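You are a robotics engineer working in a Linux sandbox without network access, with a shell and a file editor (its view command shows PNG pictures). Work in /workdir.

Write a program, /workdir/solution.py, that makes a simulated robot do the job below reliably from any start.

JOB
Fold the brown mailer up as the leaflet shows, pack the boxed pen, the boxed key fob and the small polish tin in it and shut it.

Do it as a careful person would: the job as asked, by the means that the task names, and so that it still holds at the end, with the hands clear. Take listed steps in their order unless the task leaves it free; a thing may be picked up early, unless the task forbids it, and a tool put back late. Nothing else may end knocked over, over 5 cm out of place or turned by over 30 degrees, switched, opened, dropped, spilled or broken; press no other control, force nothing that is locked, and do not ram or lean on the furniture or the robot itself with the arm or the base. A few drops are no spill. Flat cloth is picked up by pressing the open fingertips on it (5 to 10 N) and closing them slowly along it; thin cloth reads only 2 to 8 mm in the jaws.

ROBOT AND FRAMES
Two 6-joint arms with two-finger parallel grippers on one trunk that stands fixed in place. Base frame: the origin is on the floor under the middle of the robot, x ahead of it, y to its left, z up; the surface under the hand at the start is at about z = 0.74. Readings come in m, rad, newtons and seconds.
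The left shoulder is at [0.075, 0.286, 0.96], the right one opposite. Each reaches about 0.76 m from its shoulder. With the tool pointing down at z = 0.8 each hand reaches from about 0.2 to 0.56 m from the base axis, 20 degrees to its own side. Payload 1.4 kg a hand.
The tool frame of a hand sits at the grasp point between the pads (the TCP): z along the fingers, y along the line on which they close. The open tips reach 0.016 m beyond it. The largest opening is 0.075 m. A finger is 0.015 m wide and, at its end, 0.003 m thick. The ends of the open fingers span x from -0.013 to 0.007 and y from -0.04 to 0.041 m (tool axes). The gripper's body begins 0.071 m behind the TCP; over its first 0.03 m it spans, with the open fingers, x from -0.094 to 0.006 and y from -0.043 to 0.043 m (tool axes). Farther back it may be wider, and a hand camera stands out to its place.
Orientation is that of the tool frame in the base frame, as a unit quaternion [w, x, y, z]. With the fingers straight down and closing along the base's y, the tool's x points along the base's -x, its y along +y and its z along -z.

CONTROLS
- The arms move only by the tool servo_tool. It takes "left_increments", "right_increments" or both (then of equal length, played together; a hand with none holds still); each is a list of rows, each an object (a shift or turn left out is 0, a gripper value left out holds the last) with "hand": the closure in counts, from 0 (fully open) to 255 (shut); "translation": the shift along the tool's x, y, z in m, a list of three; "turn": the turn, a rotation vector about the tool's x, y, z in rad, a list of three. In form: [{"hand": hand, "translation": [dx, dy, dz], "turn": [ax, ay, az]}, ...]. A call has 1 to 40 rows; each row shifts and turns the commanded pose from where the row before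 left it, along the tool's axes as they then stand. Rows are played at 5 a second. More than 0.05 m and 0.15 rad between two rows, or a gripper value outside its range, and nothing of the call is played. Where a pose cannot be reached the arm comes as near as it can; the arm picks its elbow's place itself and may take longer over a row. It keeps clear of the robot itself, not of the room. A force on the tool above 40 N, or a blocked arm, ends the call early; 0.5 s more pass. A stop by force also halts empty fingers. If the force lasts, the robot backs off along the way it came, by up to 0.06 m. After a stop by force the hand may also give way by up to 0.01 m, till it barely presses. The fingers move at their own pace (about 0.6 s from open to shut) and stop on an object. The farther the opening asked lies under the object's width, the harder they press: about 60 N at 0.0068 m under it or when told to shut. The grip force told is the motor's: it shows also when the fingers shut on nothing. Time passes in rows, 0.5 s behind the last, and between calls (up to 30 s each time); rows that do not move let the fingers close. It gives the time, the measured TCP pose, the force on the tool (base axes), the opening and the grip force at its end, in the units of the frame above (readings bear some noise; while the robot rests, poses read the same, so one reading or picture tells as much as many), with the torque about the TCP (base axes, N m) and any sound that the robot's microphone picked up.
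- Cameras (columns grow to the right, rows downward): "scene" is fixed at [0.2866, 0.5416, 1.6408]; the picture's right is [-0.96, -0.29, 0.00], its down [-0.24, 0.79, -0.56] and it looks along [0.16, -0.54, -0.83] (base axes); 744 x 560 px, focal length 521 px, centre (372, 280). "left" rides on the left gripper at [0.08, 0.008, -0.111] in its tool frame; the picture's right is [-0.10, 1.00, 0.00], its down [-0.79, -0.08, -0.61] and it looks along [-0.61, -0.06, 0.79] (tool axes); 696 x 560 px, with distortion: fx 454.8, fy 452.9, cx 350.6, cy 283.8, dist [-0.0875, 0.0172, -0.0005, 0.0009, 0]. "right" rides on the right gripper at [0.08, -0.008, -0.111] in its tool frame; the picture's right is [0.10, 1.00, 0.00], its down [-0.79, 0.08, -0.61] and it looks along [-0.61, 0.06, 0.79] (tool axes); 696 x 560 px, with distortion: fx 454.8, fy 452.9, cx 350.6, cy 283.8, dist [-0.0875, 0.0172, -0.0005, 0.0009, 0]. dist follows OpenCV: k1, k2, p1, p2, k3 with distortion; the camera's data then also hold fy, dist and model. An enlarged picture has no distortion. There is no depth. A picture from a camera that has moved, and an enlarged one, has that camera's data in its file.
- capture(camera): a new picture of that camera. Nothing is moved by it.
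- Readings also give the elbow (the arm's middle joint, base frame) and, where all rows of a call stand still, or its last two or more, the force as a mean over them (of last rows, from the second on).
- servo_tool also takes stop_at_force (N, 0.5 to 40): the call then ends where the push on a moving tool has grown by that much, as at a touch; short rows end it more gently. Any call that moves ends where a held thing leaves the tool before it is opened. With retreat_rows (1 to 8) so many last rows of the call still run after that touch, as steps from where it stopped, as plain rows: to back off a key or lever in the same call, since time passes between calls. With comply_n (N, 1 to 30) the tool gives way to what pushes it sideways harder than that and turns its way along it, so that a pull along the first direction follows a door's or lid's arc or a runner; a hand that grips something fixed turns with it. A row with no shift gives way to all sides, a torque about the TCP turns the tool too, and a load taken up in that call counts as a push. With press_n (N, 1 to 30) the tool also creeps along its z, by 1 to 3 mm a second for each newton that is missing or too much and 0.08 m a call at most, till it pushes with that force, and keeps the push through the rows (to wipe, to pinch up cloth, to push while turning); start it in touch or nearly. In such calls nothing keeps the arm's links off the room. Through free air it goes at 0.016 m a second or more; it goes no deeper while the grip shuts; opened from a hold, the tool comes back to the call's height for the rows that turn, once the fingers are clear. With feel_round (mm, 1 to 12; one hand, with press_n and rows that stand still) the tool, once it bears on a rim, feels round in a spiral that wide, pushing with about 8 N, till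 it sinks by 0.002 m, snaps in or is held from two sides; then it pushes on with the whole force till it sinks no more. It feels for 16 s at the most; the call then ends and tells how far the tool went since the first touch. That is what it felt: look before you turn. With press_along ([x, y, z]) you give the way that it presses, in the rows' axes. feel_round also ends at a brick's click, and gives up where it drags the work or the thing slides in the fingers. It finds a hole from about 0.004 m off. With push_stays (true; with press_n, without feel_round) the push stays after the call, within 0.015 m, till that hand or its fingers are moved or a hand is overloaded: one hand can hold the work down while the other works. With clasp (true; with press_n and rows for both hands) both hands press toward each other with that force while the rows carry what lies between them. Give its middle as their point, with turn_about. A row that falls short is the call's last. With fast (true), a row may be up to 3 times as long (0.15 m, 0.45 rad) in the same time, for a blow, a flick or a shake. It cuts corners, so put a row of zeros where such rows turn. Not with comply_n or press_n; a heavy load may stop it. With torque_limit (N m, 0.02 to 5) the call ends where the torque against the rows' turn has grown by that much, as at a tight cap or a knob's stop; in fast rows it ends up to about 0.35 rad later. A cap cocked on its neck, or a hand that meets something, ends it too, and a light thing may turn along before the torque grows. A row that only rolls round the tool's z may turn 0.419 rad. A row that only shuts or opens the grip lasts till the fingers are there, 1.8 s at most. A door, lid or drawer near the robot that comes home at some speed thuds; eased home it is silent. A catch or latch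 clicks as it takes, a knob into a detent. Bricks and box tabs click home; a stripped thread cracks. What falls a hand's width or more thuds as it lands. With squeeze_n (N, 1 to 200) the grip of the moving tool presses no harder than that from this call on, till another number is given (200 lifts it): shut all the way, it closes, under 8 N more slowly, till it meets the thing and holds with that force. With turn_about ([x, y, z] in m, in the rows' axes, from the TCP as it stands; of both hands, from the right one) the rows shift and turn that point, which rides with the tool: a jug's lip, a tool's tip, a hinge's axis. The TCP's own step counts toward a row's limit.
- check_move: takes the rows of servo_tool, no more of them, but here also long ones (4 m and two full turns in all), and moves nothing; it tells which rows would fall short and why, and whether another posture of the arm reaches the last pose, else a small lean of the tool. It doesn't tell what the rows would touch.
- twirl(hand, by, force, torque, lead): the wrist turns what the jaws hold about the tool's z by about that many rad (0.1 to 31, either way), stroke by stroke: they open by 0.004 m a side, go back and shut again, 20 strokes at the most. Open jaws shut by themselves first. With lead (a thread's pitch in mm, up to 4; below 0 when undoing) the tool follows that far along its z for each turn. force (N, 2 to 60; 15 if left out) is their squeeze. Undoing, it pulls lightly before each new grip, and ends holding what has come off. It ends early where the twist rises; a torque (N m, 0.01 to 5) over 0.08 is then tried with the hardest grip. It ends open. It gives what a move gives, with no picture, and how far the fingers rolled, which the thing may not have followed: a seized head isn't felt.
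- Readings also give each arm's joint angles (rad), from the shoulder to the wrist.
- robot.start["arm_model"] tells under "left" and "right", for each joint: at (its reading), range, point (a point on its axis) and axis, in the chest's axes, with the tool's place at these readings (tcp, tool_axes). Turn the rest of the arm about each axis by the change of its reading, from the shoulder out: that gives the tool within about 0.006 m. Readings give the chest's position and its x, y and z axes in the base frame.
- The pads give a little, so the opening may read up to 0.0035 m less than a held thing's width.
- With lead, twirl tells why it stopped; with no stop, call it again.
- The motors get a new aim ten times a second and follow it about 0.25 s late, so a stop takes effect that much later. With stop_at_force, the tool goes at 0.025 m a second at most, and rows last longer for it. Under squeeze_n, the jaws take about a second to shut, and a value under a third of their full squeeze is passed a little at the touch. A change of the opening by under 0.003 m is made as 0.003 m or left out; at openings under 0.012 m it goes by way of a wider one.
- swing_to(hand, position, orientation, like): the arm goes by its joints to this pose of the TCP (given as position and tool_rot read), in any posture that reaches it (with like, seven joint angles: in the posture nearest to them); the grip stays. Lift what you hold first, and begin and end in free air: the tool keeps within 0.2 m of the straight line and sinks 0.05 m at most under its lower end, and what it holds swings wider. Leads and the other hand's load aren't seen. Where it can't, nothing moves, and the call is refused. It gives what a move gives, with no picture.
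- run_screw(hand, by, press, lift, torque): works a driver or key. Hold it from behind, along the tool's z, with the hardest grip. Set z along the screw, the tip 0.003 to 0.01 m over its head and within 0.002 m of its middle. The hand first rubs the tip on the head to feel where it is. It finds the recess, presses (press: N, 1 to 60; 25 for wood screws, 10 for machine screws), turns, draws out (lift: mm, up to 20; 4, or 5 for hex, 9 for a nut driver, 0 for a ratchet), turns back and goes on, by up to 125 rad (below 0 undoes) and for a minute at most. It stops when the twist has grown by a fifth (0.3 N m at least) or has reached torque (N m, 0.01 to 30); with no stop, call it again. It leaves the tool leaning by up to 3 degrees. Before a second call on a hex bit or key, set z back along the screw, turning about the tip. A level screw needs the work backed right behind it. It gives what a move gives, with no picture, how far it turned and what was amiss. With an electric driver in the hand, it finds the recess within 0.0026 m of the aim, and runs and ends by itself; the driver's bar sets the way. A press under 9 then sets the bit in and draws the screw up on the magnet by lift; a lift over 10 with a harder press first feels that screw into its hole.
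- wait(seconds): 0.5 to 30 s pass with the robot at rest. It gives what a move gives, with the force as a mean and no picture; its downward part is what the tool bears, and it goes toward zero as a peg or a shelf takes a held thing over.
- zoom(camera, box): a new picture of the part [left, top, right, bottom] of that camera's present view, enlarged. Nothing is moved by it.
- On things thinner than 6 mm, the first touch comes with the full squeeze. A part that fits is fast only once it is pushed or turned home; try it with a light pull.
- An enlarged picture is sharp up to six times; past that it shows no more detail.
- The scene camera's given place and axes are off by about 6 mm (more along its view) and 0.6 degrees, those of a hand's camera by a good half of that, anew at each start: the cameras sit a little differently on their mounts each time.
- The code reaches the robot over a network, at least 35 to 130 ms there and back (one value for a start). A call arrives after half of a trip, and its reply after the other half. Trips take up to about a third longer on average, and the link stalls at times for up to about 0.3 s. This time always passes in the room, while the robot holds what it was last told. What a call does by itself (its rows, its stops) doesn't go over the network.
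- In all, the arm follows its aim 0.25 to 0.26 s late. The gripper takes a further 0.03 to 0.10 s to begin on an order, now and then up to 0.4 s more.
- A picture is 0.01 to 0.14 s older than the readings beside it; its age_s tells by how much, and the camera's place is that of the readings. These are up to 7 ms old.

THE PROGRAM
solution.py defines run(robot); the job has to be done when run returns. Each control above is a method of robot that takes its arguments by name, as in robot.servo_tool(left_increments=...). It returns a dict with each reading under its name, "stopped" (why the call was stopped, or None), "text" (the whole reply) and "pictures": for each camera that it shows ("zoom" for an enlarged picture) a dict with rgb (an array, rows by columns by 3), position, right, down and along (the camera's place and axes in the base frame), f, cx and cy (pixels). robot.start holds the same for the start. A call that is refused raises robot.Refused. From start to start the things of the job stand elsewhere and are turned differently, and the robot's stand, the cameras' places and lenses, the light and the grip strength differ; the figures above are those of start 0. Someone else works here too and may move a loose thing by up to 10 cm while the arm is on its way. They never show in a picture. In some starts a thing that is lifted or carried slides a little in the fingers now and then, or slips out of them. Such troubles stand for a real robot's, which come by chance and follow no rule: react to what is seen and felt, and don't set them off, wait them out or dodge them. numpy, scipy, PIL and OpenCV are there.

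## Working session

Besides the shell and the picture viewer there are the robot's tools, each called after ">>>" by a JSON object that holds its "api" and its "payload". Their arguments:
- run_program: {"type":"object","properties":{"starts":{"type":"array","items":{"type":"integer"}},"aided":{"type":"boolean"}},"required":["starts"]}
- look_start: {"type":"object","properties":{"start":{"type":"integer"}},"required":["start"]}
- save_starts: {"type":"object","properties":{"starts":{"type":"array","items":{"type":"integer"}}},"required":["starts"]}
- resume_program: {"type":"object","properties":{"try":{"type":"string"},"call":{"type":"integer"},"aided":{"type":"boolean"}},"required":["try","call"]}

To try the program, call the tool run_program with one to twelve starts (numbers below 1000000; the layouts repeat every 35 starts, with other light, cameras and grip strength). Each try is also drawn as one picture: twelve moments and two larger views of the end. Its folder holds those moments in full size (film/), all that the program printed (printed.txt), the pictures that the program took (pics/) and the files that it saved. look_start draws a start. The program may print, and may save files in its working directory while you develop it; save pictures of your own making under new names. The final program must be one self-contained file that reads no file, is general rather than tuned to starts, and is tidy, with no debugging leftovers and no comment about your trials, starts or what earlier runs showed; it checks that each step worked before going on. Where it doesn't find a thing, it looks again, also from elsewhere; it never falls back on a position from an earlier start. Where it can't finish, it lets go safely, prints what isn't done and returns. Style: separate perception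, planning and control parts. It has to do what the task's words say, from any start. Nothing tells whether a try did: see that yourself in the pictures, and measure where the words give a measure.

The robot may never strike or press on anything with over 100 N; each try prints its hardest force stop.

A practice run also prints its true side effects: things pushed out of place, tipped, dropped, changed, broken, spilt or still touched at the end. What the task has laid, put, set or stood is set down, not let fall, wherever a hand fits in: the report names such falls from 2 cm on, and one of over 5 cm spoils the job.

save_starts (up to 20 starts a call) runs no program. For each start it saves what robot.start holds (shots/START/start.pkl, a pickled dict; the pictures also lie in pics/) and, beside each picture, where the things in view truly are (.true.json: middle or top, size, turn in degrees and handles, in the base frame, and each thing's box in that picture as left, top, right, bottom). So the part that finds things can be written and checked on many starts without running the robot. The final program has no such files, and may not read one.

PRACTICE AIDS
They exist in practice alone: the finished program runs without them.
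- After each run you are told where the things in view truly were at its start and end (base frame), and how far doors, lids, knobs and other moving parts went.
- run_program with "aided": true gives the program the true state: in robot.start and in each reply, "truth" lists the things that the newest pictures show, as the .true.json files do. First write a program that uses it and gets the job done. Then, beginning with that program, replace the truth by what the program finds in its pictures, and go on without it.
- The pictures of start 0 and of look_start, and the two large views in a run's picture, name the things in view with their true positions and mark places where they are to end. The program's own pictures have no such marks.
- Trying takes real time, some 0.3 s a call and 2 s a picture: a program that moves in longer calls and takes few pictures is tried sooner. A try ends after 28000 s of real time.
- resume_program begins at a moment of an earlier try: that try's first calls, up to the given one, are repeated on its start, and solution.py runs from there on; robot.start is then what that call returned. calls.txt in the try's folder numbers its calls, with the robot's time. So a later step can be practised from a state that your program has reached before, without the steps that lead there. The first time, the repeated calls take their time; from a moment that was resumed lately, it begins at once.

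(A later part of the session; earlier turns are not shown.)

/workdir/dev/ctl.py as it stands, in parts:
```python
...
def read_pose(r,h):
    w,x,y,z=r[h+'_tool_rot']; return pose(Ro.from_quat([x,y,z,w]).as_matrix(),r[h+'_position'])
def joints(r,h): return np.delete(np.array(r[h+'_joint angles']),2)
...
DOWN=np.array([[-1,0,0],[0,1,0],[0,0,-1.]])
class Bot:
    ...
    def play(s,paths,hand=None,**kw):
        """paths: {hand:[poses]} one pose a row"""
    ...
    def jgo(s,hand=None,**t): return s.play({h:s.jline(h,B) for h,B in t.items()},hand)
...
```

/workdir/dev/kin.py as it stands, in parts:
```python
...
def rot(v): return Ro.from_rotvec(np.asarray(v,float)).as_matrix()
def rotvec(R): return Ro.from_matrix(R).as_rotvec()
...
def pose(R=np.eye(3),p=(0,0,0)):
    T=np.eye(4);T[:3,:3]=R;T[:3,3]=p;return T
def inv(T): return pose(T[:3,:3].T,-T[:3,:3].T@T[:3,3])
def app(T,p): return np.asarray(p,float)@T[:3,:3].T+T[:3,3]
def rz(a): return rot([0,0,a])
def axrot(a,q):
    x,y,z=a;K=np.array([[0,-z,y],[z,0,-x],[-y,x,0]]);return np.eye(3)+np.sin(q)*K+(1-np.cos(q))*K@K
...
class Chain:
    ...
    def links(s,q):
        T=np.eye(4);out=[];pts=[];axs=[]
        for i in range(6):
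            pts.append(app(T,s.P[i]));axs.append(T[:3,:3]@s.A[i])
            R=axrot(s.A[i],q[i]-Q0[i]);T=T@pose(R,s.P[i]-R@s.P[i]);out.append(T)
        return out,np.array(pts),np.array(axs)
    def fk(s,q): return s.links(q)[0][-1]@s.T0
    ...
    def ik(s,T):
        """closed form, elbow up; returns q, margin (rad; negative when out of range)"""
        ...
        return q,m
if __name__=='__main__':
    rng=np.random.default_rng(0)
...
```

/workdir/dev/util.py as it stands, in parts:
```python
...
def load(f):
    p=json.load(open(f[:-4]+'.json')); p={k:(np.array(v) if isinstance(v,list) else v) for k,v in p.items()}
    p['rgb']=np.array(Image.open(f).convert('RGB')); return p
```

View /workdir/pics/m.png

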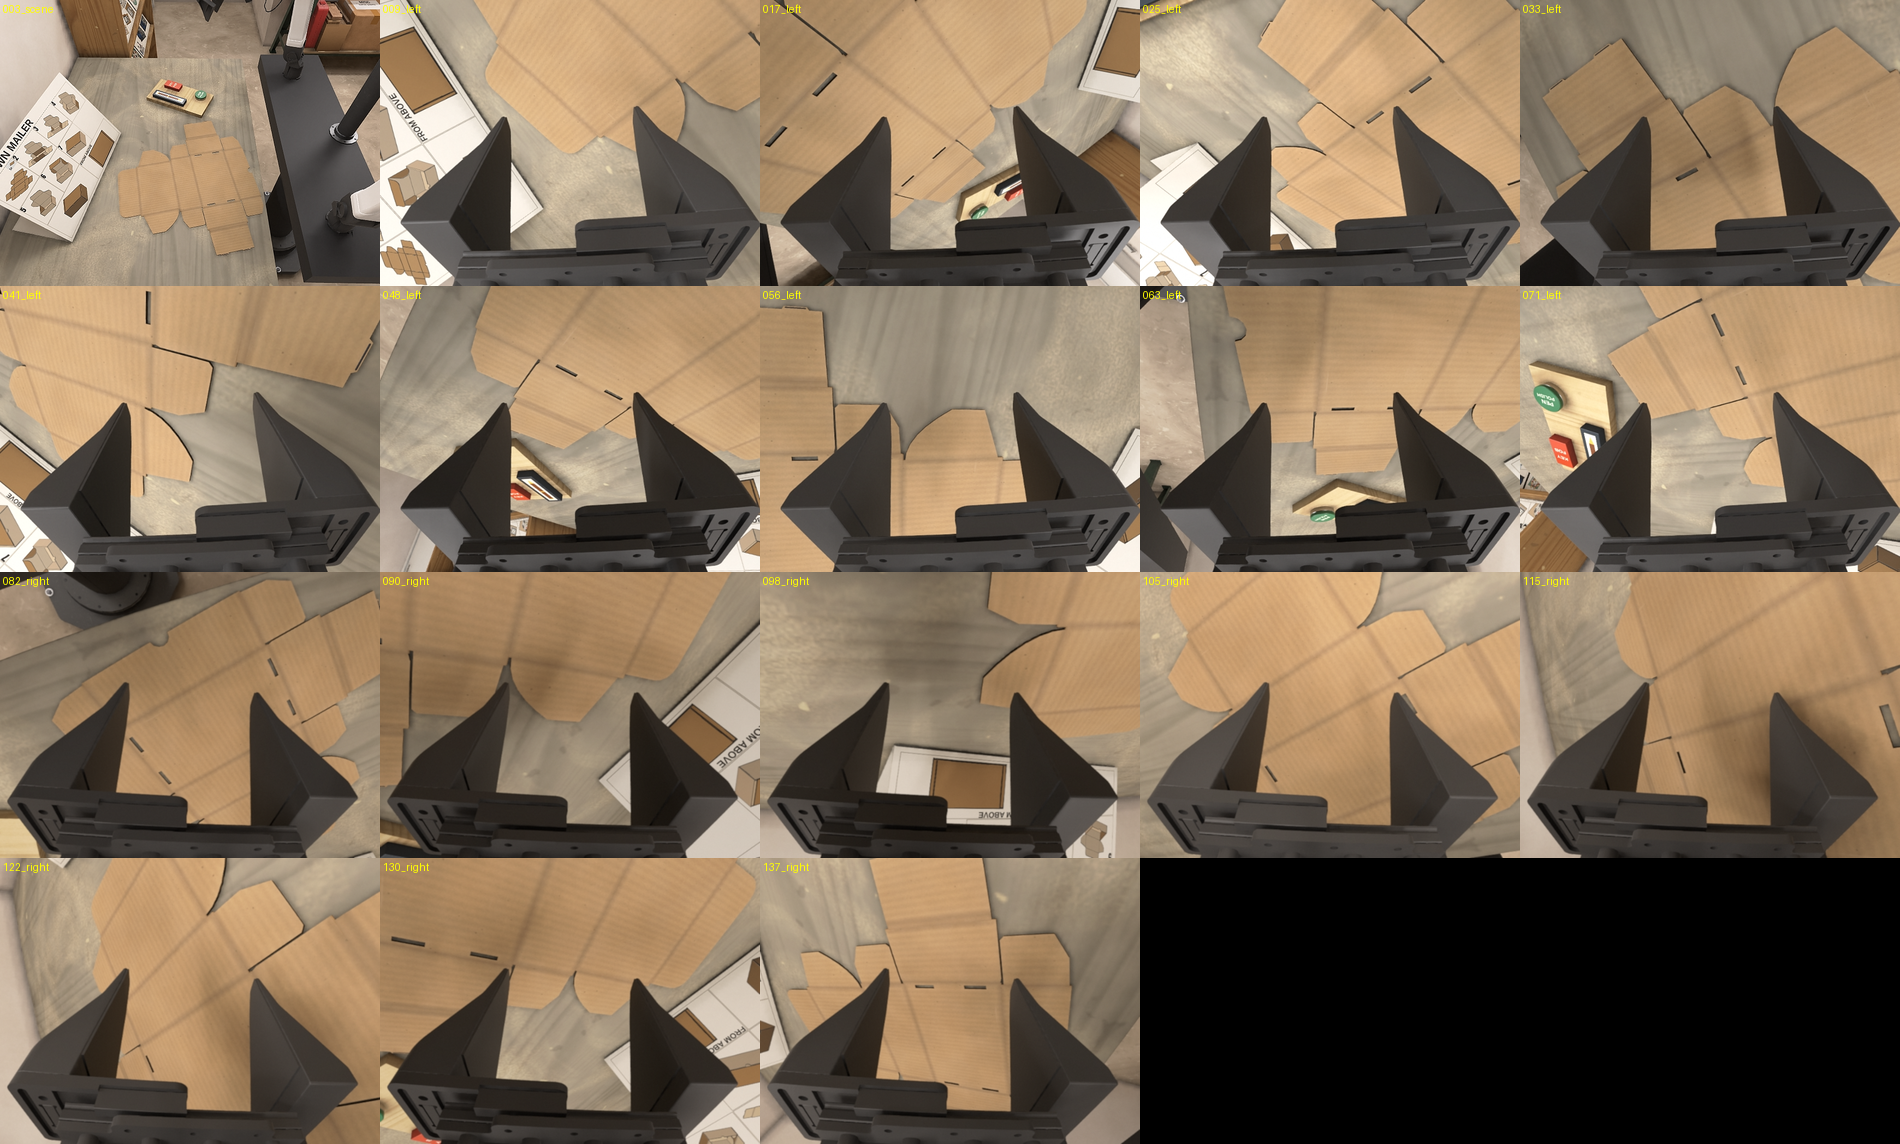

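```bash
cd /workdir/dev; python3 -c "
import pickle,numpy as np
for s in (17,5,9):
    M,extra,log=pickle.load(open(f'../runs/007_start{s}/log.pkl','rb'))
    last=None
    for i,l in enumerate(log):
        t=[x for x in l['r'].get('truth',[]) if x['name']=='brown mailer']
        v=(t[0]['centre'],t[0]['yaw']) if t else None
        if v!=last: print(s,i,l['r']['clock'],v,np.round(l['cmd'][:3,3],2))
        last=v
"
```

```text
17 0 9.2 ([0.341, 0.09, 0.741], -69.0) [0.42 0.29 0.88]
17 40 192.5 ([0.347, 0.08, 0.741], -68.0) [0.41 0.1  0.81]
17 41 198.7 ([0.327, 0.087, 0.742], -69.0) [0.3  0.08 0.85]
17 46 225.4 ([0.33, 0.085, 0.742], -68.0) [0.44 0.01 0.85]
5 0 9.2 ([0.372, 0.098, 0.741], -78.0) [0.48 0.28 0.88]
5 39 192.7 ([0.372, 0.096, 0.742], -77.0) [0.34 0.08 0.85]
5 42 207.8 ([0.385, 0.086, 0.742], -74.0) [ 0.42 -0.    0.81]
9 0 9.0 ([0.389, 0.125, 0.741], -63.0) [0.45 0.33 0.88]
9 37 160.8 ([0.405, 0.117, 0.742], -59.0) [0.46 0.04 0.81]
```

```bash
cd /workdir/dev; cat > model.py <<'EOF'
import numpy as np
from kin import *
TH=0.003; TABLE=0.74
def _mirror(half): return half+[(u,-v) for u,v in half[::-1]]
def _panels():
    """name: (parent, point on hinge, hinge axis, outline) in the flat blank: u to the lid, v to the left"""
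    P={'floor':(None,None,None,_mirror([(-.0614,.1034),(.0614,.1034)]))}
    notch=[(-.1315+.011*np.sin(a),.011*np.cos(a)) for a in (0,.52,1.05)]
    P['front']=('floor',(-.0614,0),(0,1,0),_mirror(notch[::-1]+[(-.1315,.0998),(-.0614,.0998)])+[(-.1205,0)])
    P['back']=('floor',(.0614,0),(0,-1,0),_mirror([(.0614,.0998),(.1327,.0998)]))
    P['lid']=('back',(.1327,0),(0,-1,0),_mirror([(.1327,.0924),(.2513,.0924)]))
    P['tuck']=('lid',(.2513,0),(0,-1,0),_mirror([(.2513,.0874)]+[(.293+.023*np.sin(a),.0644+.023*np.cos(a)) for a in np.linspace(0,np.pi/2,5)]))
    ear=[(.0647,.0998),(.0647,.153),(.0683,.1568),(.114,.1568),(.1273,.1323),(.130,.0998)]
    wing=[(.135,.0924),(.136,.1005),(.140,.110),(.147,.1205),(.156,.1312),(.183,.1535),(.2223,.1535),(.2443,.0924)]
    for s,g in (('L',1),('R',-1)):
        f=lambda pts,k=1:[(k*u,g*v) for u,v in pts]
        ax=(g,0,0)
        P['fear'+s]=('front',(0,g*.0998),ax,f(ear,-1))
        P['bear'+s]=('back',(0,g*.0998),ax,f(ear))
        P['wing'+s]=('lid',(0,g*.0924),ax,f(wing))
        P['outer'+s]=('floor',(0,g*.1034),ax,f([(-.0625,.1034),(-.0625,.1742),(.0625,.1742),(.0625,.1034)]))
        P['top'+s]=('outer'+s,(0,g*.1742),ax,f([(-.0585,.1742),(-.0585,.181),(.0585,.181),(.0585,.1742)]))
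        P['inner'+s]=('top'+s,(0,g*.181),ax,f([(-.0585,.181),(-.0553,.249),(.0553,.249),(.0585,.181)]))
    out={}
    for n,(par,h,ax,poly) in P.items():
        poly=np.array(poly,float)
        if np.sum(poly[:,0]*np.roll(poly[:,1],-1)-poly[:,1]*np.roll(poly[:,0],-1))<0: poly=poly[::-1]
        out[n]=(par,None if h is None else np.array([h[0],h[1],TH/2]),ax,poly)
    return out
PANELS=_panels()
SLOTS=[np.array([(a*.0193,g*.0943),(a*.045,g*.0943),(a*.045,g*.099),(a*.0193,g*.099)]) for a in (1,-1) for g in (1,-1)]
def panel_poses(ang):
    T={}
    for n,(par,h,ax,_) in PANELS.items():
        if par is None: T[n]=np.eye(4);continue
        R=axrot(ax,np.radians(ang.get(n,0.)));T[n]=T[par]@pose(R,h-R@h)
    return T
def inside(poly,p):
    a=poly[None];b=np.roll(poly,-1,0)[None];x=p[:,None,0];y=p[:,None,1]
    c=((a[...,1]>y)!=(b[...,1]>y))&(x<a[...,0]+(y-a[...,1])*(b[...,0]-a[...,0])/(b[...,1]-a[...,1]+1e-12))
    return c.sum(1)%2==1
def edge_samples(poly,gap=.005,trim=.0015):
    pts=[];nrm=[]
    for a,b in zip(poly,np.roll(poly,-1,0)):
        L=np.linalg.norm(b-a)
        if L<2*trim+.001: continue
        d=(b-a)/L;n=max(1,int(L/gap))
        for t in trim+(np.arange(n)+.5)/n*(L-2*trim): pts.append(a+d*t);nrm.append((d[1],-d[0]))
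    return np.array(pts),np.array(nrm)
def flat_edges():
    pts=[];nrm=[]
    for n,(_,_,_,poly) in PANELS.items():
        p,q=edge_samples(poly);keep=np.ones(len(p),bool)
        for m,(_,_,_,o) in PANELS.items():
            if m!=n: keep&=~inside(o,p+q*.0008)
        if n.startswith('inner'): keep&=~((np.abs(p[:,1])>.248)&(np.abs(p[:,0])>.019)&(np.abs(p[:,0])<.046))
        pts.append(p[keep]);nrm.append(q[keep])
    for s in SLOTS:
        p,q=edge_samples(s,.004,.001);q=q*np.sign(((s.mean(0)-p)*q).sum(1))[:,None];pts.append(p);nrm.append(q)
    p=np.concatenate(pts);q=np.concatenate(nrm)
    return np.c_[p,np.full(len(p),TH)],np.c_[q,np.zeros(len(q))]
EOF
cat > vis.py <<'EOF'
import numpy as np,cv2
from kin import *
from model import *
FLAT_P,FLAT_N=flat_edges()
class View:
    def __init__(s,pic):
        s.T=pose(np.linalg.svd(np.c_[pic['right'],pic['down'],pic['along']])[0]@np.linalg.svd(np.c_[pic['right'],pic['down'],pic['along']])[2],pic['position'])
        s.f=np.array([pic['f'],pic.get('fy',pic['f'])]);s.c=np.array([pic['cx'],pic['cy']])-.5
        rgb=np.ascontiguousarray(pic['rgb'])
        s.valid=np.ones(rgb.shape[:2],np.uint8)
        if pic.get('dist') is not None and np.any(pic['dist']):
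            K=np.array([[s.f[0],0,s.c[0]],[0,s.f[1],s.c[1]],[0,0,1]])
            rgb=cv2.undistort(rgb,K,np.asarray(pic['dist'],float))
        s.rgb=rgb;s.h,s.w=rgb.shape[:2]
        x=cv2.GaussianBlur(rgb.astype(np.float32),(0,0),.8);s.x=x
        s.F=x[...,0]-x[...,2]
        g=cv2.GaussianBlur(x,(0,0),1.2)
        dark=((g.max(2)<110)&(g[...,0]-g[...,2]<.16*g.max(2)+4)).astype(np.uint8)
        s.dark=cv2.morphologyEx(dark,cv2.MORPH_OPEN,np.ones((9,9),np.uint8))
        s.hidden=cv2.dilate(s.dark,np.ones((11,11),np.uint8))
        s.hidden[:3]=s.hidden[-3:]=1;s.hidden[:,:3]=s.hidden[:,-3:]=1
    def px(s,Pc): return Pc[...,:2]/np.maximum(Pc[...,2:],1e-3)*s.f+s.c
    def at(s,img,p,border=0):
        p=np.asarray(p,np.float32);sh=p.shape[:-1]
        if p.ndim==2: p=p[None]
        o=cv2.remap(img,p[...,0].copy(),p[...,1].copy(),cv2.INTER_LINEAR,borderMode=cv2.BORDER_CONSTANT,borderValue=border)
        return o.reshape(sh+img.shape[2:])
def small(x): return pose(rot(x[3:6]),x[:3])
def fit_flat(v,C,coarse=True,ranges=(14,9,6,4,3,3),sig=(.012,.08)):
    """C: camera pose in the blank's frame; returns the refined pose, information, rms, count"""
    C0=C.copy()
    if coarse:
        Fb=cv2.GaussianBlur(np.where(v.dark>0,0,v.F).astype(np.float32),(0,0),4);ok=1-cv2.dilate(v.dark,np.ones((21,21),np.uint8))
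        gx=np.clip(cv2.Sobel(Fb,cv2.CV_32F,1,0)/8,-5,5)*ok;gy=np.clip(cv2.Sobel(Fb,cv2.CV_32F,0,1)/8,-5,5)*ok
        best=(-1e9,C)
        sh=np.arange(-72,73,4);S=np.stack(np.meshgrid(sh,sh),-1).reshape(-1,1,2)
        for roll in np.radians([-6,-4,-2,0,2,4,6]):
            Cr=C0@pose(rz(roll));Pc=app(inv(Cr),FLAT_P);p=v.px(Pc);n=v.px(app(inv(Cr),FLAT_P+FLAT_N*1e-3))-p
            k=(Pc[:,2]>.03)&(p[:,0]>-40)&(p[:,0]<v.w+40)&(p[:,1]>-40)&(p[:,1]<v.h+40)
            p=p[k];n=n[k]/np.linalg.norm(n[k],axis=1)[:,None]
            sc=-(v.at(gx,p+S)*n[:,0]+v.at(gy,p+S)*n[:,1]).sum(1);i=sc.argmax()
            if sc[i]>best[0]: best=(sc[i],Cr@pose(rot([S[i,0,1]/v.f[1],-S[i,0,0]/v.f[0],0])))
        C=best[1]
    W0=np.diag([1/sig[0]**2]*3+[1/sig[1]**2]*3)
    tang=np.c_[-FLAT_N[:,1],FLAT_N[:,0],FLAT_N[:,2]]
    for rg in ranges:
        Pc=app(inv(C),FLAT_P);p=v.px(Pc);t=v.px(app(inv(C),FLAT_P+tang*1e-3))-p
        n=np.c_[t[:,1],-t[:,0]];n/=np.linalg.norm(n,axis=1)[:,None]+1e-9
        n*=np.sign(((v.px(app(inv(C),FLAT_P+FLAT_N*1e-3))-p)*n).sum(1))[:,None]
        k=(Pc[:,2]>.03)&(v.at(v.hidden,p,1)==0)
        if k.sum()<12: return C,np.zeros((6,6)),9,0,0
        Pc=Pc[k];p=p[k];n=n[k]
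        d=np.arange(-rg-1,rg+1.01,.5);q=p[:,None]+d[None,:,None]*n[:,None]
        f=v.at(v.F,q);g=(f[:,:-4]-f[:,4:])*(v.at(v.hidden,q,1)[:,2:-2]==0);d=d[2:-2]
        i=np.clip((g*np.exp(-.5*(d/(rg*1.2))**2)).argmax(1),1,len(d)-2);r=np.arange(len(i))
        a,b,c=g[r,i-1],g[r,i],g[r,i+1];off=d[i]+.5*np.clip(.5*(a-c)/np.minimum(a-2*b+c,-1e-6),-1,1)
        good=b>8
        z=Pc[:,2];J3=np.c_[n[:,0]*v.f[0]/z,n[:,1]*v.f[1]/z,-(n[:,0]*v.f[0]*Pc[:,0]+n[:,1]*v.f[1]*Pc[:,1])/z**2]
        J=np.c_[-J3,np.cross(J3,Pc)]
        D=inv(C0)@C;x0=np.r_[D[:3,3],rotvec(D[:3,:3])];x=np.zeros(6)
        for it in range(6):
            e=off-J@x;w=good/(1+(e/max(rg/4,.7))**2)**2/max(rg/3,1)**2/2
            Hh=J.T@(J*w[:,None]);x=np.linalg.solve(Hh+W0,J.T@(w*off)-W0@x0)
        C=C@small(x)
    e=off-J@x;inl=good&(np.abs(e)<1.5)
    return C,Hh,float(np.sqrt(np.mean(e[inl]**2))) if inl.any() else 9,int(inl.sum()),inl.mean()
def draw_flat(v,C):
    im=v.rgb.copy();Pc=app(inv(C),FLAT_P)
    for p in v.px(Pc[Pc[:,2]>.02]): cv2.circle(im,tuple(int(round(a*8)) for a in np.clip(p,-9e3,9e3)),10,(0,255,255),-1,cv2.LINE_AA,3)
    return im
EOF
cat > cal1.py <<'EOF'
import pickle,time
from vis import *; from ctl import *
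from PIL import Image
np.set_printoptions(precision=1,suppress=True,linewidth=200)
out={}
for s,last in ((17,40),(5,39),(9,37)):
    M,extra,log=pickle.load(open(f'../runs/007_start{s}/log.pkl','rb'))
    v=View(extra[1]);C,Hh,rms,n,fr=fit_flat(v,inv(M)@v.T);D=inv(inv(M)@v.T)@C
    print('scene',s,D[:3,3]*1e3,np.degrees(rotvec(D[:3,:3])),rms,n,fr); Image.fromarray(draw_flat(v,C)).save(f'../pics/s{s}.png')
    res=[]
    for i,l in enumerate(log[:last]):
        v=View(l['pic']);C,Hh,rms,n,fr=fit_flat(v,inv(M)@v.T)
        Tm=read_pose(l['r'],l['h']);X=inv(Tm)@v.T;Tt=M@C@inv(X)
        if s==17: print(i,l['h'],(Tt[:3,3]-Tm[:3,3])*1e3,np.degrees(rotvec(Tm[:3,:3].T@Tt[:3,:3])),round(rms,2),n,round(fr,2),np.sqrt(np.diag(np.linalg.inv(Hh+np.eye(6))))[:3]*1e3, np.degrees(joints(l['r'],l['h'])-Chain(l['h']).ik(l['cmd'])[0]))
        res.append(dict(h=l['h'],q=joints(l['r'],l['h']),Tm=Tm,X=X,C=C,H=Hh,n=n,fr=fr,cmd=l['cmd'],prev=l['prev'],F=l['r'][l['h']+'_force']))
    out[s]=(M,res)
pickle.dump(out,open('cal1.pkl','wb'))
EOF
time python3 cal1.py
```

```text
scene 17 [-4.9 -0.5  7.3] [ 0.5  0.  -0.2] 0.3438470695120723 481 1.0
0 left [ 2.5 -2.8 -8.4] [-3.7 -0.1 -0.2] 0.41 106 0.97 [1.1 3.  0.7] [ 0.1 -1.  -0.9  0.6  1.  -0.7]
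1 left [ 2.3  2.9 -5.8] [2.2 3.  1.4] 0.34 110 0.84 [1.2 2.7 0.4] [-0.5  1.7 -1.1  1.3 -1.   1. ]
2 left [  4.9   5.1 -15.4] [ 4.   2.  -0.2] 0.45 255 0.91 [0.5 0.3 0.2] [-0.5  1.  -0.8  1.3  0.8  0.6]
3 left [ 7.4 10.3 -4. ] [-4.   0.1  0.5] 0.32 104 0.93 [0.6 0.9 0.2] [-0.6 -1.2  0.6 -0.3 -0.6 -1.2]
4 left [ 2.2  1.3 -8.8] [-3.8  0.4 -0.2] 0.46 109 0.96 [0.9 2.1 0.4] [-0.3  1.5  1.1  0.4  1.2 -0.9]
5 left [  5.3  11.8 -16.2] [-3.3 -3.6  1.7] 0.38 202 1.0 [0.5 0.4 0.3] [-0.1  1.8 -0.4  0.2 -1.1 -1.2]
6 left [  0.9  -0.5 -12.6] [-3.5 -1.3 -1.4] 0.39 50 0.71 [1.5 1.8 1. ] [-0.2  0.7 -1.3  1.6  1.3  0.8]
7 left [ 9.3  9.2 -3.7] [-2.2  2.9  2.4] 0.45 115 0.97 [1.7 1.3 0.5] [-0.4 -2.   1.9 -1.2 -1.4  0.9]
8 left [  9.3  11.7 -15.2] [-3.2 -3.2  1.6] 0.5 204 0.94 [0.5 0.4 0.3] [ 0.5  0.9 -0.6  0.6  1.  -0.9]
9 left [8.7 3.7 0.3] [1.7 2.9 1.7] 0.27 131 0.8 [0.8 1.6 0.3] [-0.1 -1.3  1.1 -0.7 -1.1  0.8]
10 left [  1.9   3.7 -15.6] [-4.2 -3.3 -0.6] 0.51 155 0.92 [0.8 1.1 0.3] [ 0.2  1.3  1.6  0.3  1.2 -1.5]
11 left [ 4.1  5.6 -6.5] [-3.3 -1.3  0.9] 0.33 116 0.97 [1.2 1.6 0.4] [ 0.1  1.8 -1.7 -0.2 -1.   0.9]
12 left [ 3.7 -3.8 -7.1] [-3.   2.3 -0.6] 0.43 169 0.98 [0.3 0.4 0.3] [ 0.2 -1.  -0.6  0.5  1.2  1.2]
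13 left [ 9.3  8.4 -1.2] [-0.6  3.4  0.6] 0.29 112 0.8 [1.2 1.5 0.3] [-0.6  1.3 -0.6 -0.7 -0.9  1. ]
14 left [  2.5   1.5 -10.9] [2.8 2.8 0.9] 0.45 192 0.9 [0.5 0.3 0.2] [0.2 1.2 1.5 0.7 0.8 0.8]
15 left [  9.1  12.6 -11.3] [-2.6  3.6  0.6] 0.36 168 0.93 [0.8 0.9 0.4] [-0.4  1.1  1.6 -0.8  0.8 -1.3]
16 left [ 4.4  8.5 -9.5] [-3.4 -2.   1.4] 0.35 130 0.96 [0.5 0.9 0.4] [ 0.3  1.   0.  -1.1 -0.7 -1.1]
17 left [  6.8   9.7 -14.6] [-4.6 -1.   0.9] 0.42 119 0.98 [0.8 1.  0.5] [-0.2 -2.3  3.  -0.5  0.7  1. ]
18 left [ 4.2  5.4 -5.4] [-3.5 -0.9  0.9] 0.28 98 1.0 [1.9 1.6 0.3] [-0.3  0.9  0.1 -1.3  0.5  0.7]
19 left [  3.4   5.7 -11.2] [-3.6  1.6 -0.1] 0.42 150 0.97 [1.6 0.8 0.3] [-0.4 -1.6  1.2  1.   1.   1. ]
20 left [8.1 3.  0. ] [0.  2.9 1.6] 0.43 81 0.79 [3.3 4.2 0.7] [-0.5 -1.3 -1.1 -0.5 -1.3  1.3]
21 left [  8.1  12.7 -10. ] [2.  4.  0.6] 0.4 222 0.95 [0.7 0.6 0.3] [-0.1  1.1 -1.1  1.   1.1  1.5]
22 left [10.7 13.  -8.8] [-0.6  4.1  1. ] 0.38 154 0.85 [1.2 0.8 0.6] [-0.5 -1.   1.5 -0.6 -0.7 -1.3]
23 left [11.4  7.6 -3.5] [-1.1  2.3  2.7] 0.39 223 0.94 [0.6 0.6 0.5] [ 0.4  0.9 -0.7  0.2 -1.3  0.7]
24 left [ 4.2  6.9 -9.6] [-4.3  1.9  0.2] 0.32 171 0.99 [1.3 1.5 0.4] [ 0.4 -1.8  2.  -1.3  1.1 -0.9]
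25 left [ 2.4  5.3 -8. ] [1.2 3.9 0.3] 0.41 247 0.94 [0.6 0.6 0.3] [ 0.5  1.  -0.3  0.2 -0.5  1.5]
26 right [-4.5 -2.1 -1.6] [ 0.3 -0.3  0.3] 0.35 116 0.85 [0.9 1.3 0.5] [-0.  -1.8  1.8  0.8 -1.2  0.9]
27 right [ 0.8  0.9 -1.8] [ 0.5 -1.2 -0.8] 0.42 218 0.97 [0.5 0.4 0.2] [ 0.6 -1.3  1.2 -1.2  1.4 -0.7]
28 right [ 0.7 -0.7 -1.1] [-0.4 -0.8 -0.1] 0.41 245 0.9 [0.8 0.6 0.4] [-0.3  1.9 -0.9  0.6 -1.  -0.6]
29 right [-6.6  1.4  0.3] [ 0.3 -0.6 -0. ] 0.42 162 0.92 [0.3 0.9 0.2] [ 0.6  1.8 -1.1  1.5 -1.5  1.3]
30 right [-1.8 -1.5  0.4] [ 0.1 -1.1 -0.9] 0.44 254 0.9 [0.6 0.4 0.6] [ 0.4 -1.4  1.3 -1.1  1.5 -1. ]
31 right [-2.9 -5.8  1.3] [-0.5  0.   0. ] 0.54 96 0.82 [1.6 1.6 0.5] [-0.4 -1.3  0.9  1.  -0.8 -1.1]
32 right [-3.8 -3.  -2.3] [-0.3 -0.  -0.7] 0.42 85 0.96 [3.6 2.2 0.6] [-0.4  1.6 -1.   1.1 -1.   1.2]
33 right [-1.3 -0.1 -0.2] [ 0.  -1.  -0.8] 0.43 310 0.8 [0.4 0.3 0.2] [ 0.3  1.9 -0.8 -0.8  1.3 -1.4]
34 right [-0.4 -2.1  0.1] [-0.4 -0.5 -0. ] 0.47 223 0.87 [0.6 0.4 0.2] [-0.5 -1.2  0.6 -0.7 -1.1 -1.4]
35 right [-2.8 -2.1 -0.8] [-0.4 -0.8 -0.7] 0.42 132 0.86 [0.8 0.9 0.4] [ 0.5 -1.7  0.6  0.8  1.2 -1.1]
36 right [-2.4 -7.3  0.1] [-1.1  0.1 -0.1] 0.4 93 0.88 [1.3 2.5 0.8] [-0.4 -2.6  2.9 -1.5  1.5  0.8]
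37 right [-3.3  0.9  0.5] [ 0.3 -0.5  0.2] 0.45 310 0.78 [0.3 0.4 0.3] [-0.5  1.2 -0.8  1.1 -1.2  1.2]
38 right [-4.8 -1.6 -0.6] [ 0.4 -0.   0.2] 0.45 178 0.88 [0.6 0.9 0.2] [-0.4 -1.3  1.4 -1.  -1.4  1.4]
39 right [-3.7 -2.7 -3. ] [ 0.3 -1.  -0.9] 0.35 110 0.93 [2.8 2.7 0.6] [ 0.5 -1.4  0.8  1.2  1.4 -1. ]
scene 5 [1.6 1.5 4.7] [-0.2  0.1  0.5] 0.3360528497090697 481 1.0
scene 9 [-1.6  1.2 12.6] [-0.1  0.1 -0. ] 0.2893077768371633 425 0.9259259259259259
real	0m15.623s
user	0m17.231s
sys	0m0.698s
```

```bash
cd /workdir/dev; cat > cal2.py <<'EOF'
import pickle
from vis import *; from ctl import *
from scipy.optimize import least_squares
np.set_printoptions(precision=1,suppress=True,linewidth=220)
D=pickle.load(open('cal1.pkl','rb'))
MASS=[(1,.9,(.08,0,1.09)),(2,.8,(.2,0,1.27)),(3,.47,(.38,0,1.3)),(4,.4,(.42,0,1.284)),(5,.7,(.48,0,1.28))]
def grav(c,q):
    L,p,a=c.links(q);t=np.zeros(6)
    for i,m,com in MASS:
        P=app(L[i],[com[0],.3*c.g,com[2]])
        t[:i+1]+=np.einsum('ij,ij->i',a[:i+1],np.cross(P-p[:i+1],[0,0,-9.81*m]))
    return t
def run(s,h,use):
    M,res=D[s];res=[r for r in res if r['h']==h and r['n']>80 and r['fr']>.7];c=Chain(h)
    for r in res:
        r['g']=grav(c,r['q']);r['dir']=np.sign(c.ik(r['cmd'])[0]-r['q']);w,V=np.linalg.eigh(r['H']+np.eye(6));
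        cov=np.linalg.inv(r['H']+np.eye(6))+np.diag([.0005**2]*3+[.002**2]*3);r['S']=np.linalg.cholesky(np.linalg.inv(cov)).T
    sg=np.r_[[.05]*6,[.003]*3,[.006]*3,.002,.002,.001,.001,.001,.01,[.01]*6,[.01]*6,[.01]*6,[.02]*6,[.02]*6,[.003]*3,[.02]*3]
    names=['off','cam','M','flex','dir','gsign','sin','cos','tool']
    on=np.repeat([n in use for n in names],6)
    def err(x,r):
        q=r['q']+x[:6]+x[18:24]*r['g']+x[24:30]*r['dir']+x[30:36]*np.tanh(r['g']/.1)+x[36:42]*np.sin(r['q'])+x[42:48]*np.cos(r['q'])
        T=c.fk(q)@small(x[48:54]);Cp=inv(M@small(x[12:18]))@T@r['X']@small(x[6:12]);E=inv(r['C'])@Cp
        return np.r_[E[:3,3],rotvec(E[:3,:3])],inv(r['X'])
    def full(y): x=np.zeros(54);x[on]=y*sg[on];return x
    f=lambda y:np.r_[np.concatenate([r['S']@err(full(y),r)[0] for r in res]),y]
    o=least_squares(f,np.zeros(on.sum()),loss='soft_l1',f_scale=2);x=full(o.x)
    E=np.array([err(x,r)[0] for r in res])
    print(s,h,len(res),use[3:],'cost %.0f'%o.cost,'rms',np.sqrt((E[:,:3]**2).mean(0))*1e3,np.degrees(np.sqrt((E[:,3:]**2).mean(0))))
    return {n:(x[6*i:6*i+6]*(57.3 if n not in('cam','M','tool') else np.r_[[1e3]*3,[57.3]*3])) for i,n in enumerate(names) if n in use}
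if __name__=='__main__':
  for s in D:
    for h in H:
        B=['off','cam','M']
        print('     ',run(s,h,B))
        if h=='left':
            for e in(['flex'],['dir'],['gsign'],['sin','cos'],['tool']): print('     ',{k:v for k,v in run(s,h,B+e).items() if k in e})
EOF
time python3 cal2.py | sed 's/array//g'
```

```text
17 left 25 [] cost 207 rms [1.5 1.3 0.7] [0.3 0.3 0.3]
      {'off': ([0.2, 0.2, 0.4, 3.2, 2.4, 0.5]), 'cam': ([ 0.8, -0.6,  1.6, -0.4, -0.1, -0.1]), 'M': ([-14.4,   9.1,   6. ,  -0. ,   0.6,   0.8])}
17 left 25 ['flex'] cost 155 rms [1.2 1.2 0.7] [0.2 0.2 0.2]
      {'flex': ([0. , 0. , 0.2, 0.7, 0.9, 0.2])}
17 left 25 ['dir'] cost 148 rms [1.2 1.1 0.5] [0.2 0.3 0.2]
      {'dir': ([-0.2, -0.1, -0.1, -0.2, -0.1, -0.1])}
17 left 25 ['gsign'] cost 156 rms [1.3 1.2 0.7] [0.2 0.3 0.2]
      {'gsign': ([0. , 0. , 0. , 0.4, 0.2, 1. ])}
17 left 25 ['sin', 'cos'] cost 146 rms [1.1 1.3 0.8] [0.2 0.2 0.2]
      {'sin': ([ 0.3, -0.5, -0.7,  0. ,  0. , -0.2]), 'cos': ([0.3, 0.8, 1.3, 2.2, 0.4, 0.1])}
17 left 25 ['tool'] cost 206 rms [1.5 1.3 0.7] [0.3 0.3 0.3]
      {'tool': ([-0.6,  0.1,  0.6,  0.2, -0.3, -0.1])}
17 right 14 [] cost 101 rms [0.9 2.  0.7] [0.3 0.4 0.4]
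      {'off': ([-0.1,  0.2, -0.1, -0.7, -0.2, -0.5]), 'cam': ([ 0.2,  2.4, -0.4, -0.2, -0. , -0.1]), 'M': ([4.7, 1.3, 1.3, 0.1, 0.1, 0.5])}
5 left 24 [] cost 146 rms [1.8 1.2 0.7] [0.2 0.3 0.2]
      {'off': ([-1. ,  0.1,  0.3, -1.4, -3.3,  3.9]), 'cam': ([ 1.2,  4.2, -0.2, -0.2,  0.2,  0. ]), 'M': ([ 2.5, -6.8,  1.5,  0. ,  0.5,  0.5])}
5 left 24 ['flex'] cost 119 rms [1.7 1.1 0.6] [0.2 0.2 0.2]
      {'flex': ([-0. ,  0.1,  0. ,  0.6,  0.9,  0.1])}
5 left 24 ['dir'] cost 92 rms [1.4 1.  0.6] [0.2 0.2 0.1]
      {'dir': ([-0.1, -0.1, -0.1, -0.1, -0.1, -0.1])}
5 left 24 ['gsign'] cost 129 rms [1.7 1.1 0.6] [0.2 0.2 0.2]
      {'gsign': ([-0. ,  0. ,  0. ,  0.2,  0.2,  0.5])}
5 left 24 ['sin', 'cos'] cost 102 rms [1.3 1.  0.7] [0.2 0.2 0.2]
      {'sin': ([ 0.1,  0.3, -0. , -0.7,  0.5, -0.2]), 'cos': ([0.3, 1.3, 0.9, 0.7, 0.4, 0.1])}
5 left 24 ['tool'] cost 146 rms [1.8 1.2 0.7] [0.2 0.3 0.2]
      {'tool': ([-1.4,  0.3, -1.4, -0.1, -0.1, -0.5])}
5 right 12 [] cost 99 rms [1.7 1.6 1. ] [0.3 0.3 0.3]
      {'off': ([-1.1,  0.3, -0.3,  3.3,  0.1, -1.2]), 'cam': ([-0.1, -0.2,  1.5, -0.2,  0.1,  0.1]), 'M': ([-4.4, -1.7,  2. ,  0.1,  0.1, -0.5])}
9 left 25 [] cost 169 rms [1.7 1.9 0.7] [0.4 0.4 0.3]
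      {'off': ([ 0.7, -0.2,  1.1, -1.8,  2. ,  2.1]), 'cam': ([-1.8,  4.9,  4.7, -0.1, -0. ,  0. ]), 'M': ([-1.5,  2.4,  0.4,  0. ,  0.3,  0. ])}
9 left 25 ['flex'] cost 127 rms [1.5 1.5 0.6] [0.3 0.3 0.3]
      {'flex': ([ 0. ,  0.1, -0. ,  0.7,  0.9,  0.1])}
9 left 25 ['dir'] cost 104 rms [1.5 1.4 0.6] [0.3 0.3 0.2]
      {'dir': ([-0.1, -0.1, -0.1, -0.2, -0.2, -0.2])}
9 left 25 ['gsign'] cost 142 rms [1.5 1.6 0.6] [0.3 0.4 0.2]
      {'gsign': ([ 0. , -0. ,  0. ,  0.3,  0.2,  0.5])}
9 left 25 ['sin', 'cos'] cost 110 rms [1.4 1.7 0.7] [0.3 0.3 0.2]
      {'sin': ([ 0. ,  0.8, -0.1, -0.6, -0.2, -0.2]), 'cos': ([0.3, 1.7, 0.9, 1.2, 0.5, 0.1])}
9 left 25 ['tool'] cost 168 rms [1.7 1.9 0.7] [0.4 0.4 0.3]
      {'tool': ([-3.1, -1.4,  0.5,  0. , -0. , -0.1])}
9 right 10 [] cost 72 rms [0.8 0.7 0.9] [0.2 0.3 0.3]
      {'off': ([-1.4,  0.4, -0.3,  1.3, -2.8, -3.9]), 'cam': ([-0.3, -0.2,  3. , -0.1, -0. , -0. ]), 'M': ([-0.7, -0.4,  1.9,  0.1,  0.1,  0.1])}
real	0m26.850s
user	0m26.987s
sys	0m0.036s
```

```bash
cd /workdir/dev; sed -i 's/.002,.002,.001,.001,.001,.01,/.01,.01,.01,.003,.003,.01,/' cal2.py; cat > cal3.py <<'EOF'
from cal2 import *
np.set_printoptions(precision=2)
for s in D:
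    for h in H:
        print('     ',run(s,h,['off','cam','M','flex','dir']))
        if h=='left':print('     ',run(s,h,['off','cam','M','flex','dir','gsign']))
EOF
python3 cal3.py | sed 's/array//g'
```

```text
17 left 25 ['flex', 'dir'] cost 74 rms [1.06 1.08 0.53] [0.17 0.21 0.19]
      {'off': ([ 0.88, -0.39,  0.  ,  3.51,  2.34,  0.39]), 'cam': ([ 0.34, -2.63,  4.21, -0.4 , -0.09, -0.1 ]), 'M': ([-17.88,   7.62,   3.82,   0.08,   0.78,   0.19]), 'flex': ([0.  , 0.06, 0.04, 0.72, 0.44, 0.  ]), 'dir': ([-0.15, -0.09, -0.04, -0.04, -0.14, -0.13])}
17 left 25 ['flex', 'dir', 'gsign'] cost 70 rms [1.05 1.11 0.53] [0.18 0.21 0.19]
      {'off': ([ 0.85, -0.37,  0.04,  3.47,  2.36,  0.36]), 'cam': ([ 0.32, -2.78,  4.37, -0.42, -0.09, -0.1 ]), 'M': ([-17.81,   7.92,   3.42,   0.1 ,   0.77,   0.19]), 'flex': ([0.  , 0.06, 0.05, 0.48, 0.06, 0.01]), 'dir': ([-0.14, -0.09, -0.04, -0.03, -0.13, -0.12]), 'gsign': ([-0.  , -0.01,  0.  ,  0.14,  0.13,  0.12])}
17 right 14 ['flex', 'dir'] cost 28 rms [1.11 1.   0.5 ] [0.22 0.22 0.14]
      {'off': ([-0.37,  0.33, -0.3 , -1.41, -0.4 , -0.43]), 'cam': ([-0.18,  2.21, -1.35, -0.16, -0.05, -0.04]), 'M': ([ 4.06, -1.21, -2.63,  0.18,  0.47,  0.11]), 'flex': ([-0.  ,  0.03,  0.12,  0.44,  0.5 ,  0.02]), 'dir': ([-0.17, -0.21, -0.15, -0.02, -0.08, -0.16])}
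5 left 24 ['flex', 'dir'] cost 52 rms [1.23 0.97 0.46] [0.17 0.15 0.1 ]
      {'off': ([-0.64, -0.4 ,  0.02, -1.16, -3.41,  3.87]), 'cam': ([ 0.84,  2.76,  1.94, -0.12,  0.15,  0.04]), 'M': ([-0.03, -8.59, -1.46,  0.17,  0.93,  0.1 ]), 'flex': ([-0.  ,  0.08,  0.01,  0.49,  0.62, -0.03]), 'dir': ([-0.14, -0.09, -0.08, -0.04, -0.13, -0.12])}
5 left 24 ['flex', 'dir', 'gsign'] cost 50 rms [1.2  0.97 0.47] [0.18 0.15 0.1 ]
      {'off': ([-0.65, -0.4 ,  0.12, -1.21, -3.41,  3.85]), 'cam': ([ 0.81,  2.75,  1.92, -0.12,  0.14,  0.03]), 'M': ([ 0.06, -8.56, -1.44,  0.15,  0.9 ,  0.1 ]), 'flex': ([-0.  ,  0.08, -0.01,  0.28,  0.68, -0.01]), 'dir': ([-0.14, -0.1 , -0.09, -0.05, -0.14, -0.12]), 'gsign': ([ 0.  , -0.02,  0.  ,  0.14, -0.02, -0.06])}
5 right 12 ['flex', 'dir'] cost 34 rms [1.72 0.55 0.54] [0.17 0.13 0.11]
      {'off': ([-0.64,  0.95, -1.4 ,  2.91, -0.09, -1.06]), 'cam': ([-0.25,  0.82, -1.25, -0.25,  0.1 ,  0.08]), 'M': ([-9.56,  0.51,  1.75,  0.13,  0.51, -0.14]), 'flex': ([-0.  , -0.04,  0.25,  0.35,  0.52,  0.01]), 'dir': ([-0.22, -0.04,  0.01, -0.  , -0.  , -0.07])}
9 left 25 ['flex', 'dir'] cost 62 rms [1.2  1.09 0.54] [0.24 0.28 0.13]
      {'off': ([ 0.74, -0.92,  0.9 , -1.29,  1.98,  2.  ]), 'cam': ([-2.26,  2.85,  7.24, -0.11, -0.01,  0.04]), 'M': ([-2.06,  3.24, -3.02,  0.43,  0.63,  0.03]), 'flex': ([-0.  ,  0.11, -0.04,  0.64,  0.58, -0.03]), 'dir': ([-0.1 , -0.09, -0.04, -0.08, -0.21, -0.22])}
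9 left 25 ['flex', 'dir', 'gsign'] cost 60 rms [1.18 1.1  0.55] [0.24 0.27 0.13]
      {'off': ([ 0.72, -0.96,  0.88, -1.24,  1.99,  1.98]), 'cam': ([-2.28,  2.8 ,  7.27, -0.11, -0.01,  0.04]), 'M': ([-1.96,  3.38, -2.81,  0.43,  0.62,  0.03]), 'flex': ([ 0.  ,  0.11, -0.05,  0.48,  0.41, -0.01]), 'dir': ([-0.1 , -0.09, -0.04, -0.06, -0.2 , -0.21]), 'gsign': ([ 0.  , -0.04,  0.03,  0.11,  0.07, -0.08])}
9 right 10 ['flex', 'dir'] cost 21 rms [0.75 0.53 0.51] [0.13 0.17 0.11]
      {'off': ([-1.48,  1.24, -0.55,  1.06, -3.29, -3.67]), 'cam': ([-0.9 ,  0.24,  1.55, -0.02, -0.03, -0.05]), 'M': ([-0.1 ,  0.83,  1.47,  0.53,  0.23,  0.03]), 'flex': ([ 0.  , -0.02, -0.04,  0.26,  0.26, -0.03]), 'dir': ([-0.19, -0.09,  0.01,  0.02, -0.12, -0.24])}
```

```bash
cd /workdir; cat > solution.py <<'EOF'
import sys,pickle; sys.path.insert(0,'/workdir/dev')
from ctl import *
def run(robot):
    b=Bot(robot); rng=np.random.default_rng(1); log=[]
    b.jgo(left=pose(rz(-.3)@rot([0,-.3,0])@DOWN,[0.40,0.22,.86]),right=pose(rz(.5)@rot([0,-.7,0])@DOWN,[0.50,-0.08,.86]))
    q0={h:b.ch[h].ik(b.cmd[h])[0] for h in H}; q=dict(q0)
    for i in range(70):
        amp=[0.004,0.012,0.035][i%3] if i<50 else 0.006
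        n=int(rng.integers(1,4)); P={}
        for h in H:
            if i<50: qn=np.clip(q[h]+rng.uniform(-1,1,6)*amp,q0[h]-.06,q0[h]+.06)
            else: qn=q[h]+amp*(1 if i<60 else -1)*np.array([1,-1,1,1,1,1])
            P[h]=[b.ch[h].fk(q[h]+(qn-q[h])*(k+1)/n) for k in range(n)]; q[h]=qn
        r=b.play(P); r2=robot.wait(seconds=0.5) if i%5==0 else None
        log.append((dict(q),r,r2))
    pickle.dump(log,open('log.pkl','wb'))
EOF
```

```text
(no output)
```

>>> {"api": "run_program", "payload": {"starts": [17]}}

```text
start 17: the program ran to its end; ended at 84 s after 85 calls; force stops 0; side effects: none; picture: runs/008_start17/film.png
truly, at the start (base frame, m): brown mailer middle [0.341, 0.09, 0.741], turned -69.0 degrees; boxed pen middle [0.413, -0.265, 0.766], turned -139.0 degrees; brown mailer inside top [0.345, 0.092, 0.743], turned -69.0 degrees; boxed key fob middle [0.37, -0.329, 0.766], turned -139.0 degrees; small polish tin middle [0.29, -0.226, 0.766], turned -139.0 degrees; brown mailer front wall middle [0.251, 0.055, 0.741], turned to 0.0 degrees (shut 90.0, open 0.0); order board middle [0.365, -0.267, 0.749], turned -139.0 degrees; brown mailer right front ear middle [0.299, -0.064, 0.741], turned to -0.0 degrees (shut 90.0, open 0.0); brown mailer right outer wall middle [0.392, -0.039, 0.741], turned to 0.0 degrees (shut 90.0, open 0.0); brown mailer left front ear middle [0.206, 0.174, 0.741], turned to -0.0 degrees (shut 90.0, open 0.0); brown mailer right inner wall middle [0.42, -0.111, 0.741], turned to 0.0 degrees (shut 90.0, open 0.0); brown mailer right wall top middle [0.406, -0.076, 0.741], turned to 0.0 degrees (shut 90.0, open 0.0); brown mailer back wall middle [0.432, 0.125, 0.741], turned to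 -0.0 degrees (shut 90.0, open 0.0); brown mailer left outer wall middle [0.291, 0.219, 0.741], turned to 0.0 degrees (shut 90.0, open 0.0); brown mailer right back ear middle [0.477, 0.006, 0.741], turned to 0.0 degrees (shut 90.0, open 0.0); brown mailer left wall top middle [0.276, 0.256, 0.741], turned to 0.0 degrees (shut 90.0, open 0.0)
truly, at the end (base frame, m): brown mailer middle [0.341, 0.09, 0.741], turned -69.0 degrees; boxed pen middle [0.413, -0.265, 0.766], turned -139.0 degrees; brown mailer inside top [0.345, 0.092, 0.743], turned -69.0 degrees; boxed key fob middle [0.37, -0.329, 0.766], turned -139.0 degrees; brown mailer left back ear middle [0.384, 0.244, 0.741], turned to 0.0 degrees (shut 90.0, open 0.0); brown mailer back wall middle [0.432, 0.125, 0.741], turned to -0.0 degrees (shut 90.0, open 0.0); brown mailer left outer wall middle [0.291, 0.219, 0.741], turned to 0.0 degrees (shut 90.0, open 0.0); brown mailer right back ear middle [0.477, 0.006, 0.741], turned to 0.0 degrees (shut 90.0, open 0.0); brown mailer left lid wing middle [0.477, 0.271, 0.741], turned to 0.0 degrees (shut 90.0, open 0.0); brown mailer left wall top middle [0.276, 0.256, 0.741], turned to 0.0 degrees (shut 90.0, open 0.0); brown mailer right wall top middle [0.406, -0.076, 0.741], turned to 0.0 degrees (shut 90.0, open 0.0); brown mailer right inner wall middle [0.42, -0.111, 0.741], turned to 0.0 degrees (shut 90.0, open 0.0); brown mailer right outer wall middle [0.392, -0.039, 0.741], turned to 0.0 degrees (shut 90.0, open 0.0); brown mailer lid middle [0.52, 0.16, 0.741], turned to -0.0 degrees (shut 90.0, open 0.0); brown mailer right lid wing middle [0.564, 0.05, 0.741], turned to 0.0 degrees (shut 90.0, open 0.0); brown mailer left inner wall middle [0.262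, 0.291, 0.741], turned to 0.0 degrees (shut 90.0, open 0.0)
truly, parts that move: brown mailer front wall turns from 90 (shut) to 0 (open) degrees: 0 at the start, 0 to 0 on the way, 0 at the end; brown mailer right front ear turns from 90 (shut) to 0 (open) degrees: -0 at the start, -0 to -0 on the way, -0 at the end; brown mailer right outer wall turns from 90 (shut) to 0 (open) degrees: 0 at the start, 0 to 0 on the way, 0 at the end; brown mailer left front ear turns from 90 (shut) to 0 (open) degrees: -0 at the start, -0 to -0 on the way, -0 at the end; brown mailer right inner wall turns from 90 (shut) to 0 (open) degrees: 0 at the start, 0 to 0 on the way, 0 at the end; brown mailer right wall top turns from 90 (shut) to 0 (open) degrees: 0 at the start, 0 to 0 on the way, 0 at the end; brown mailer back wall turns from 90 (shut) to 0 (open) degrees: -0 at the start, -0 to -0 on the way, -0 at the end; brown mailer left outer wall turns from 90 (shut) to 0 (open) degrees: 0 at the start, 0 to 0 on the way, 0 at the end
```

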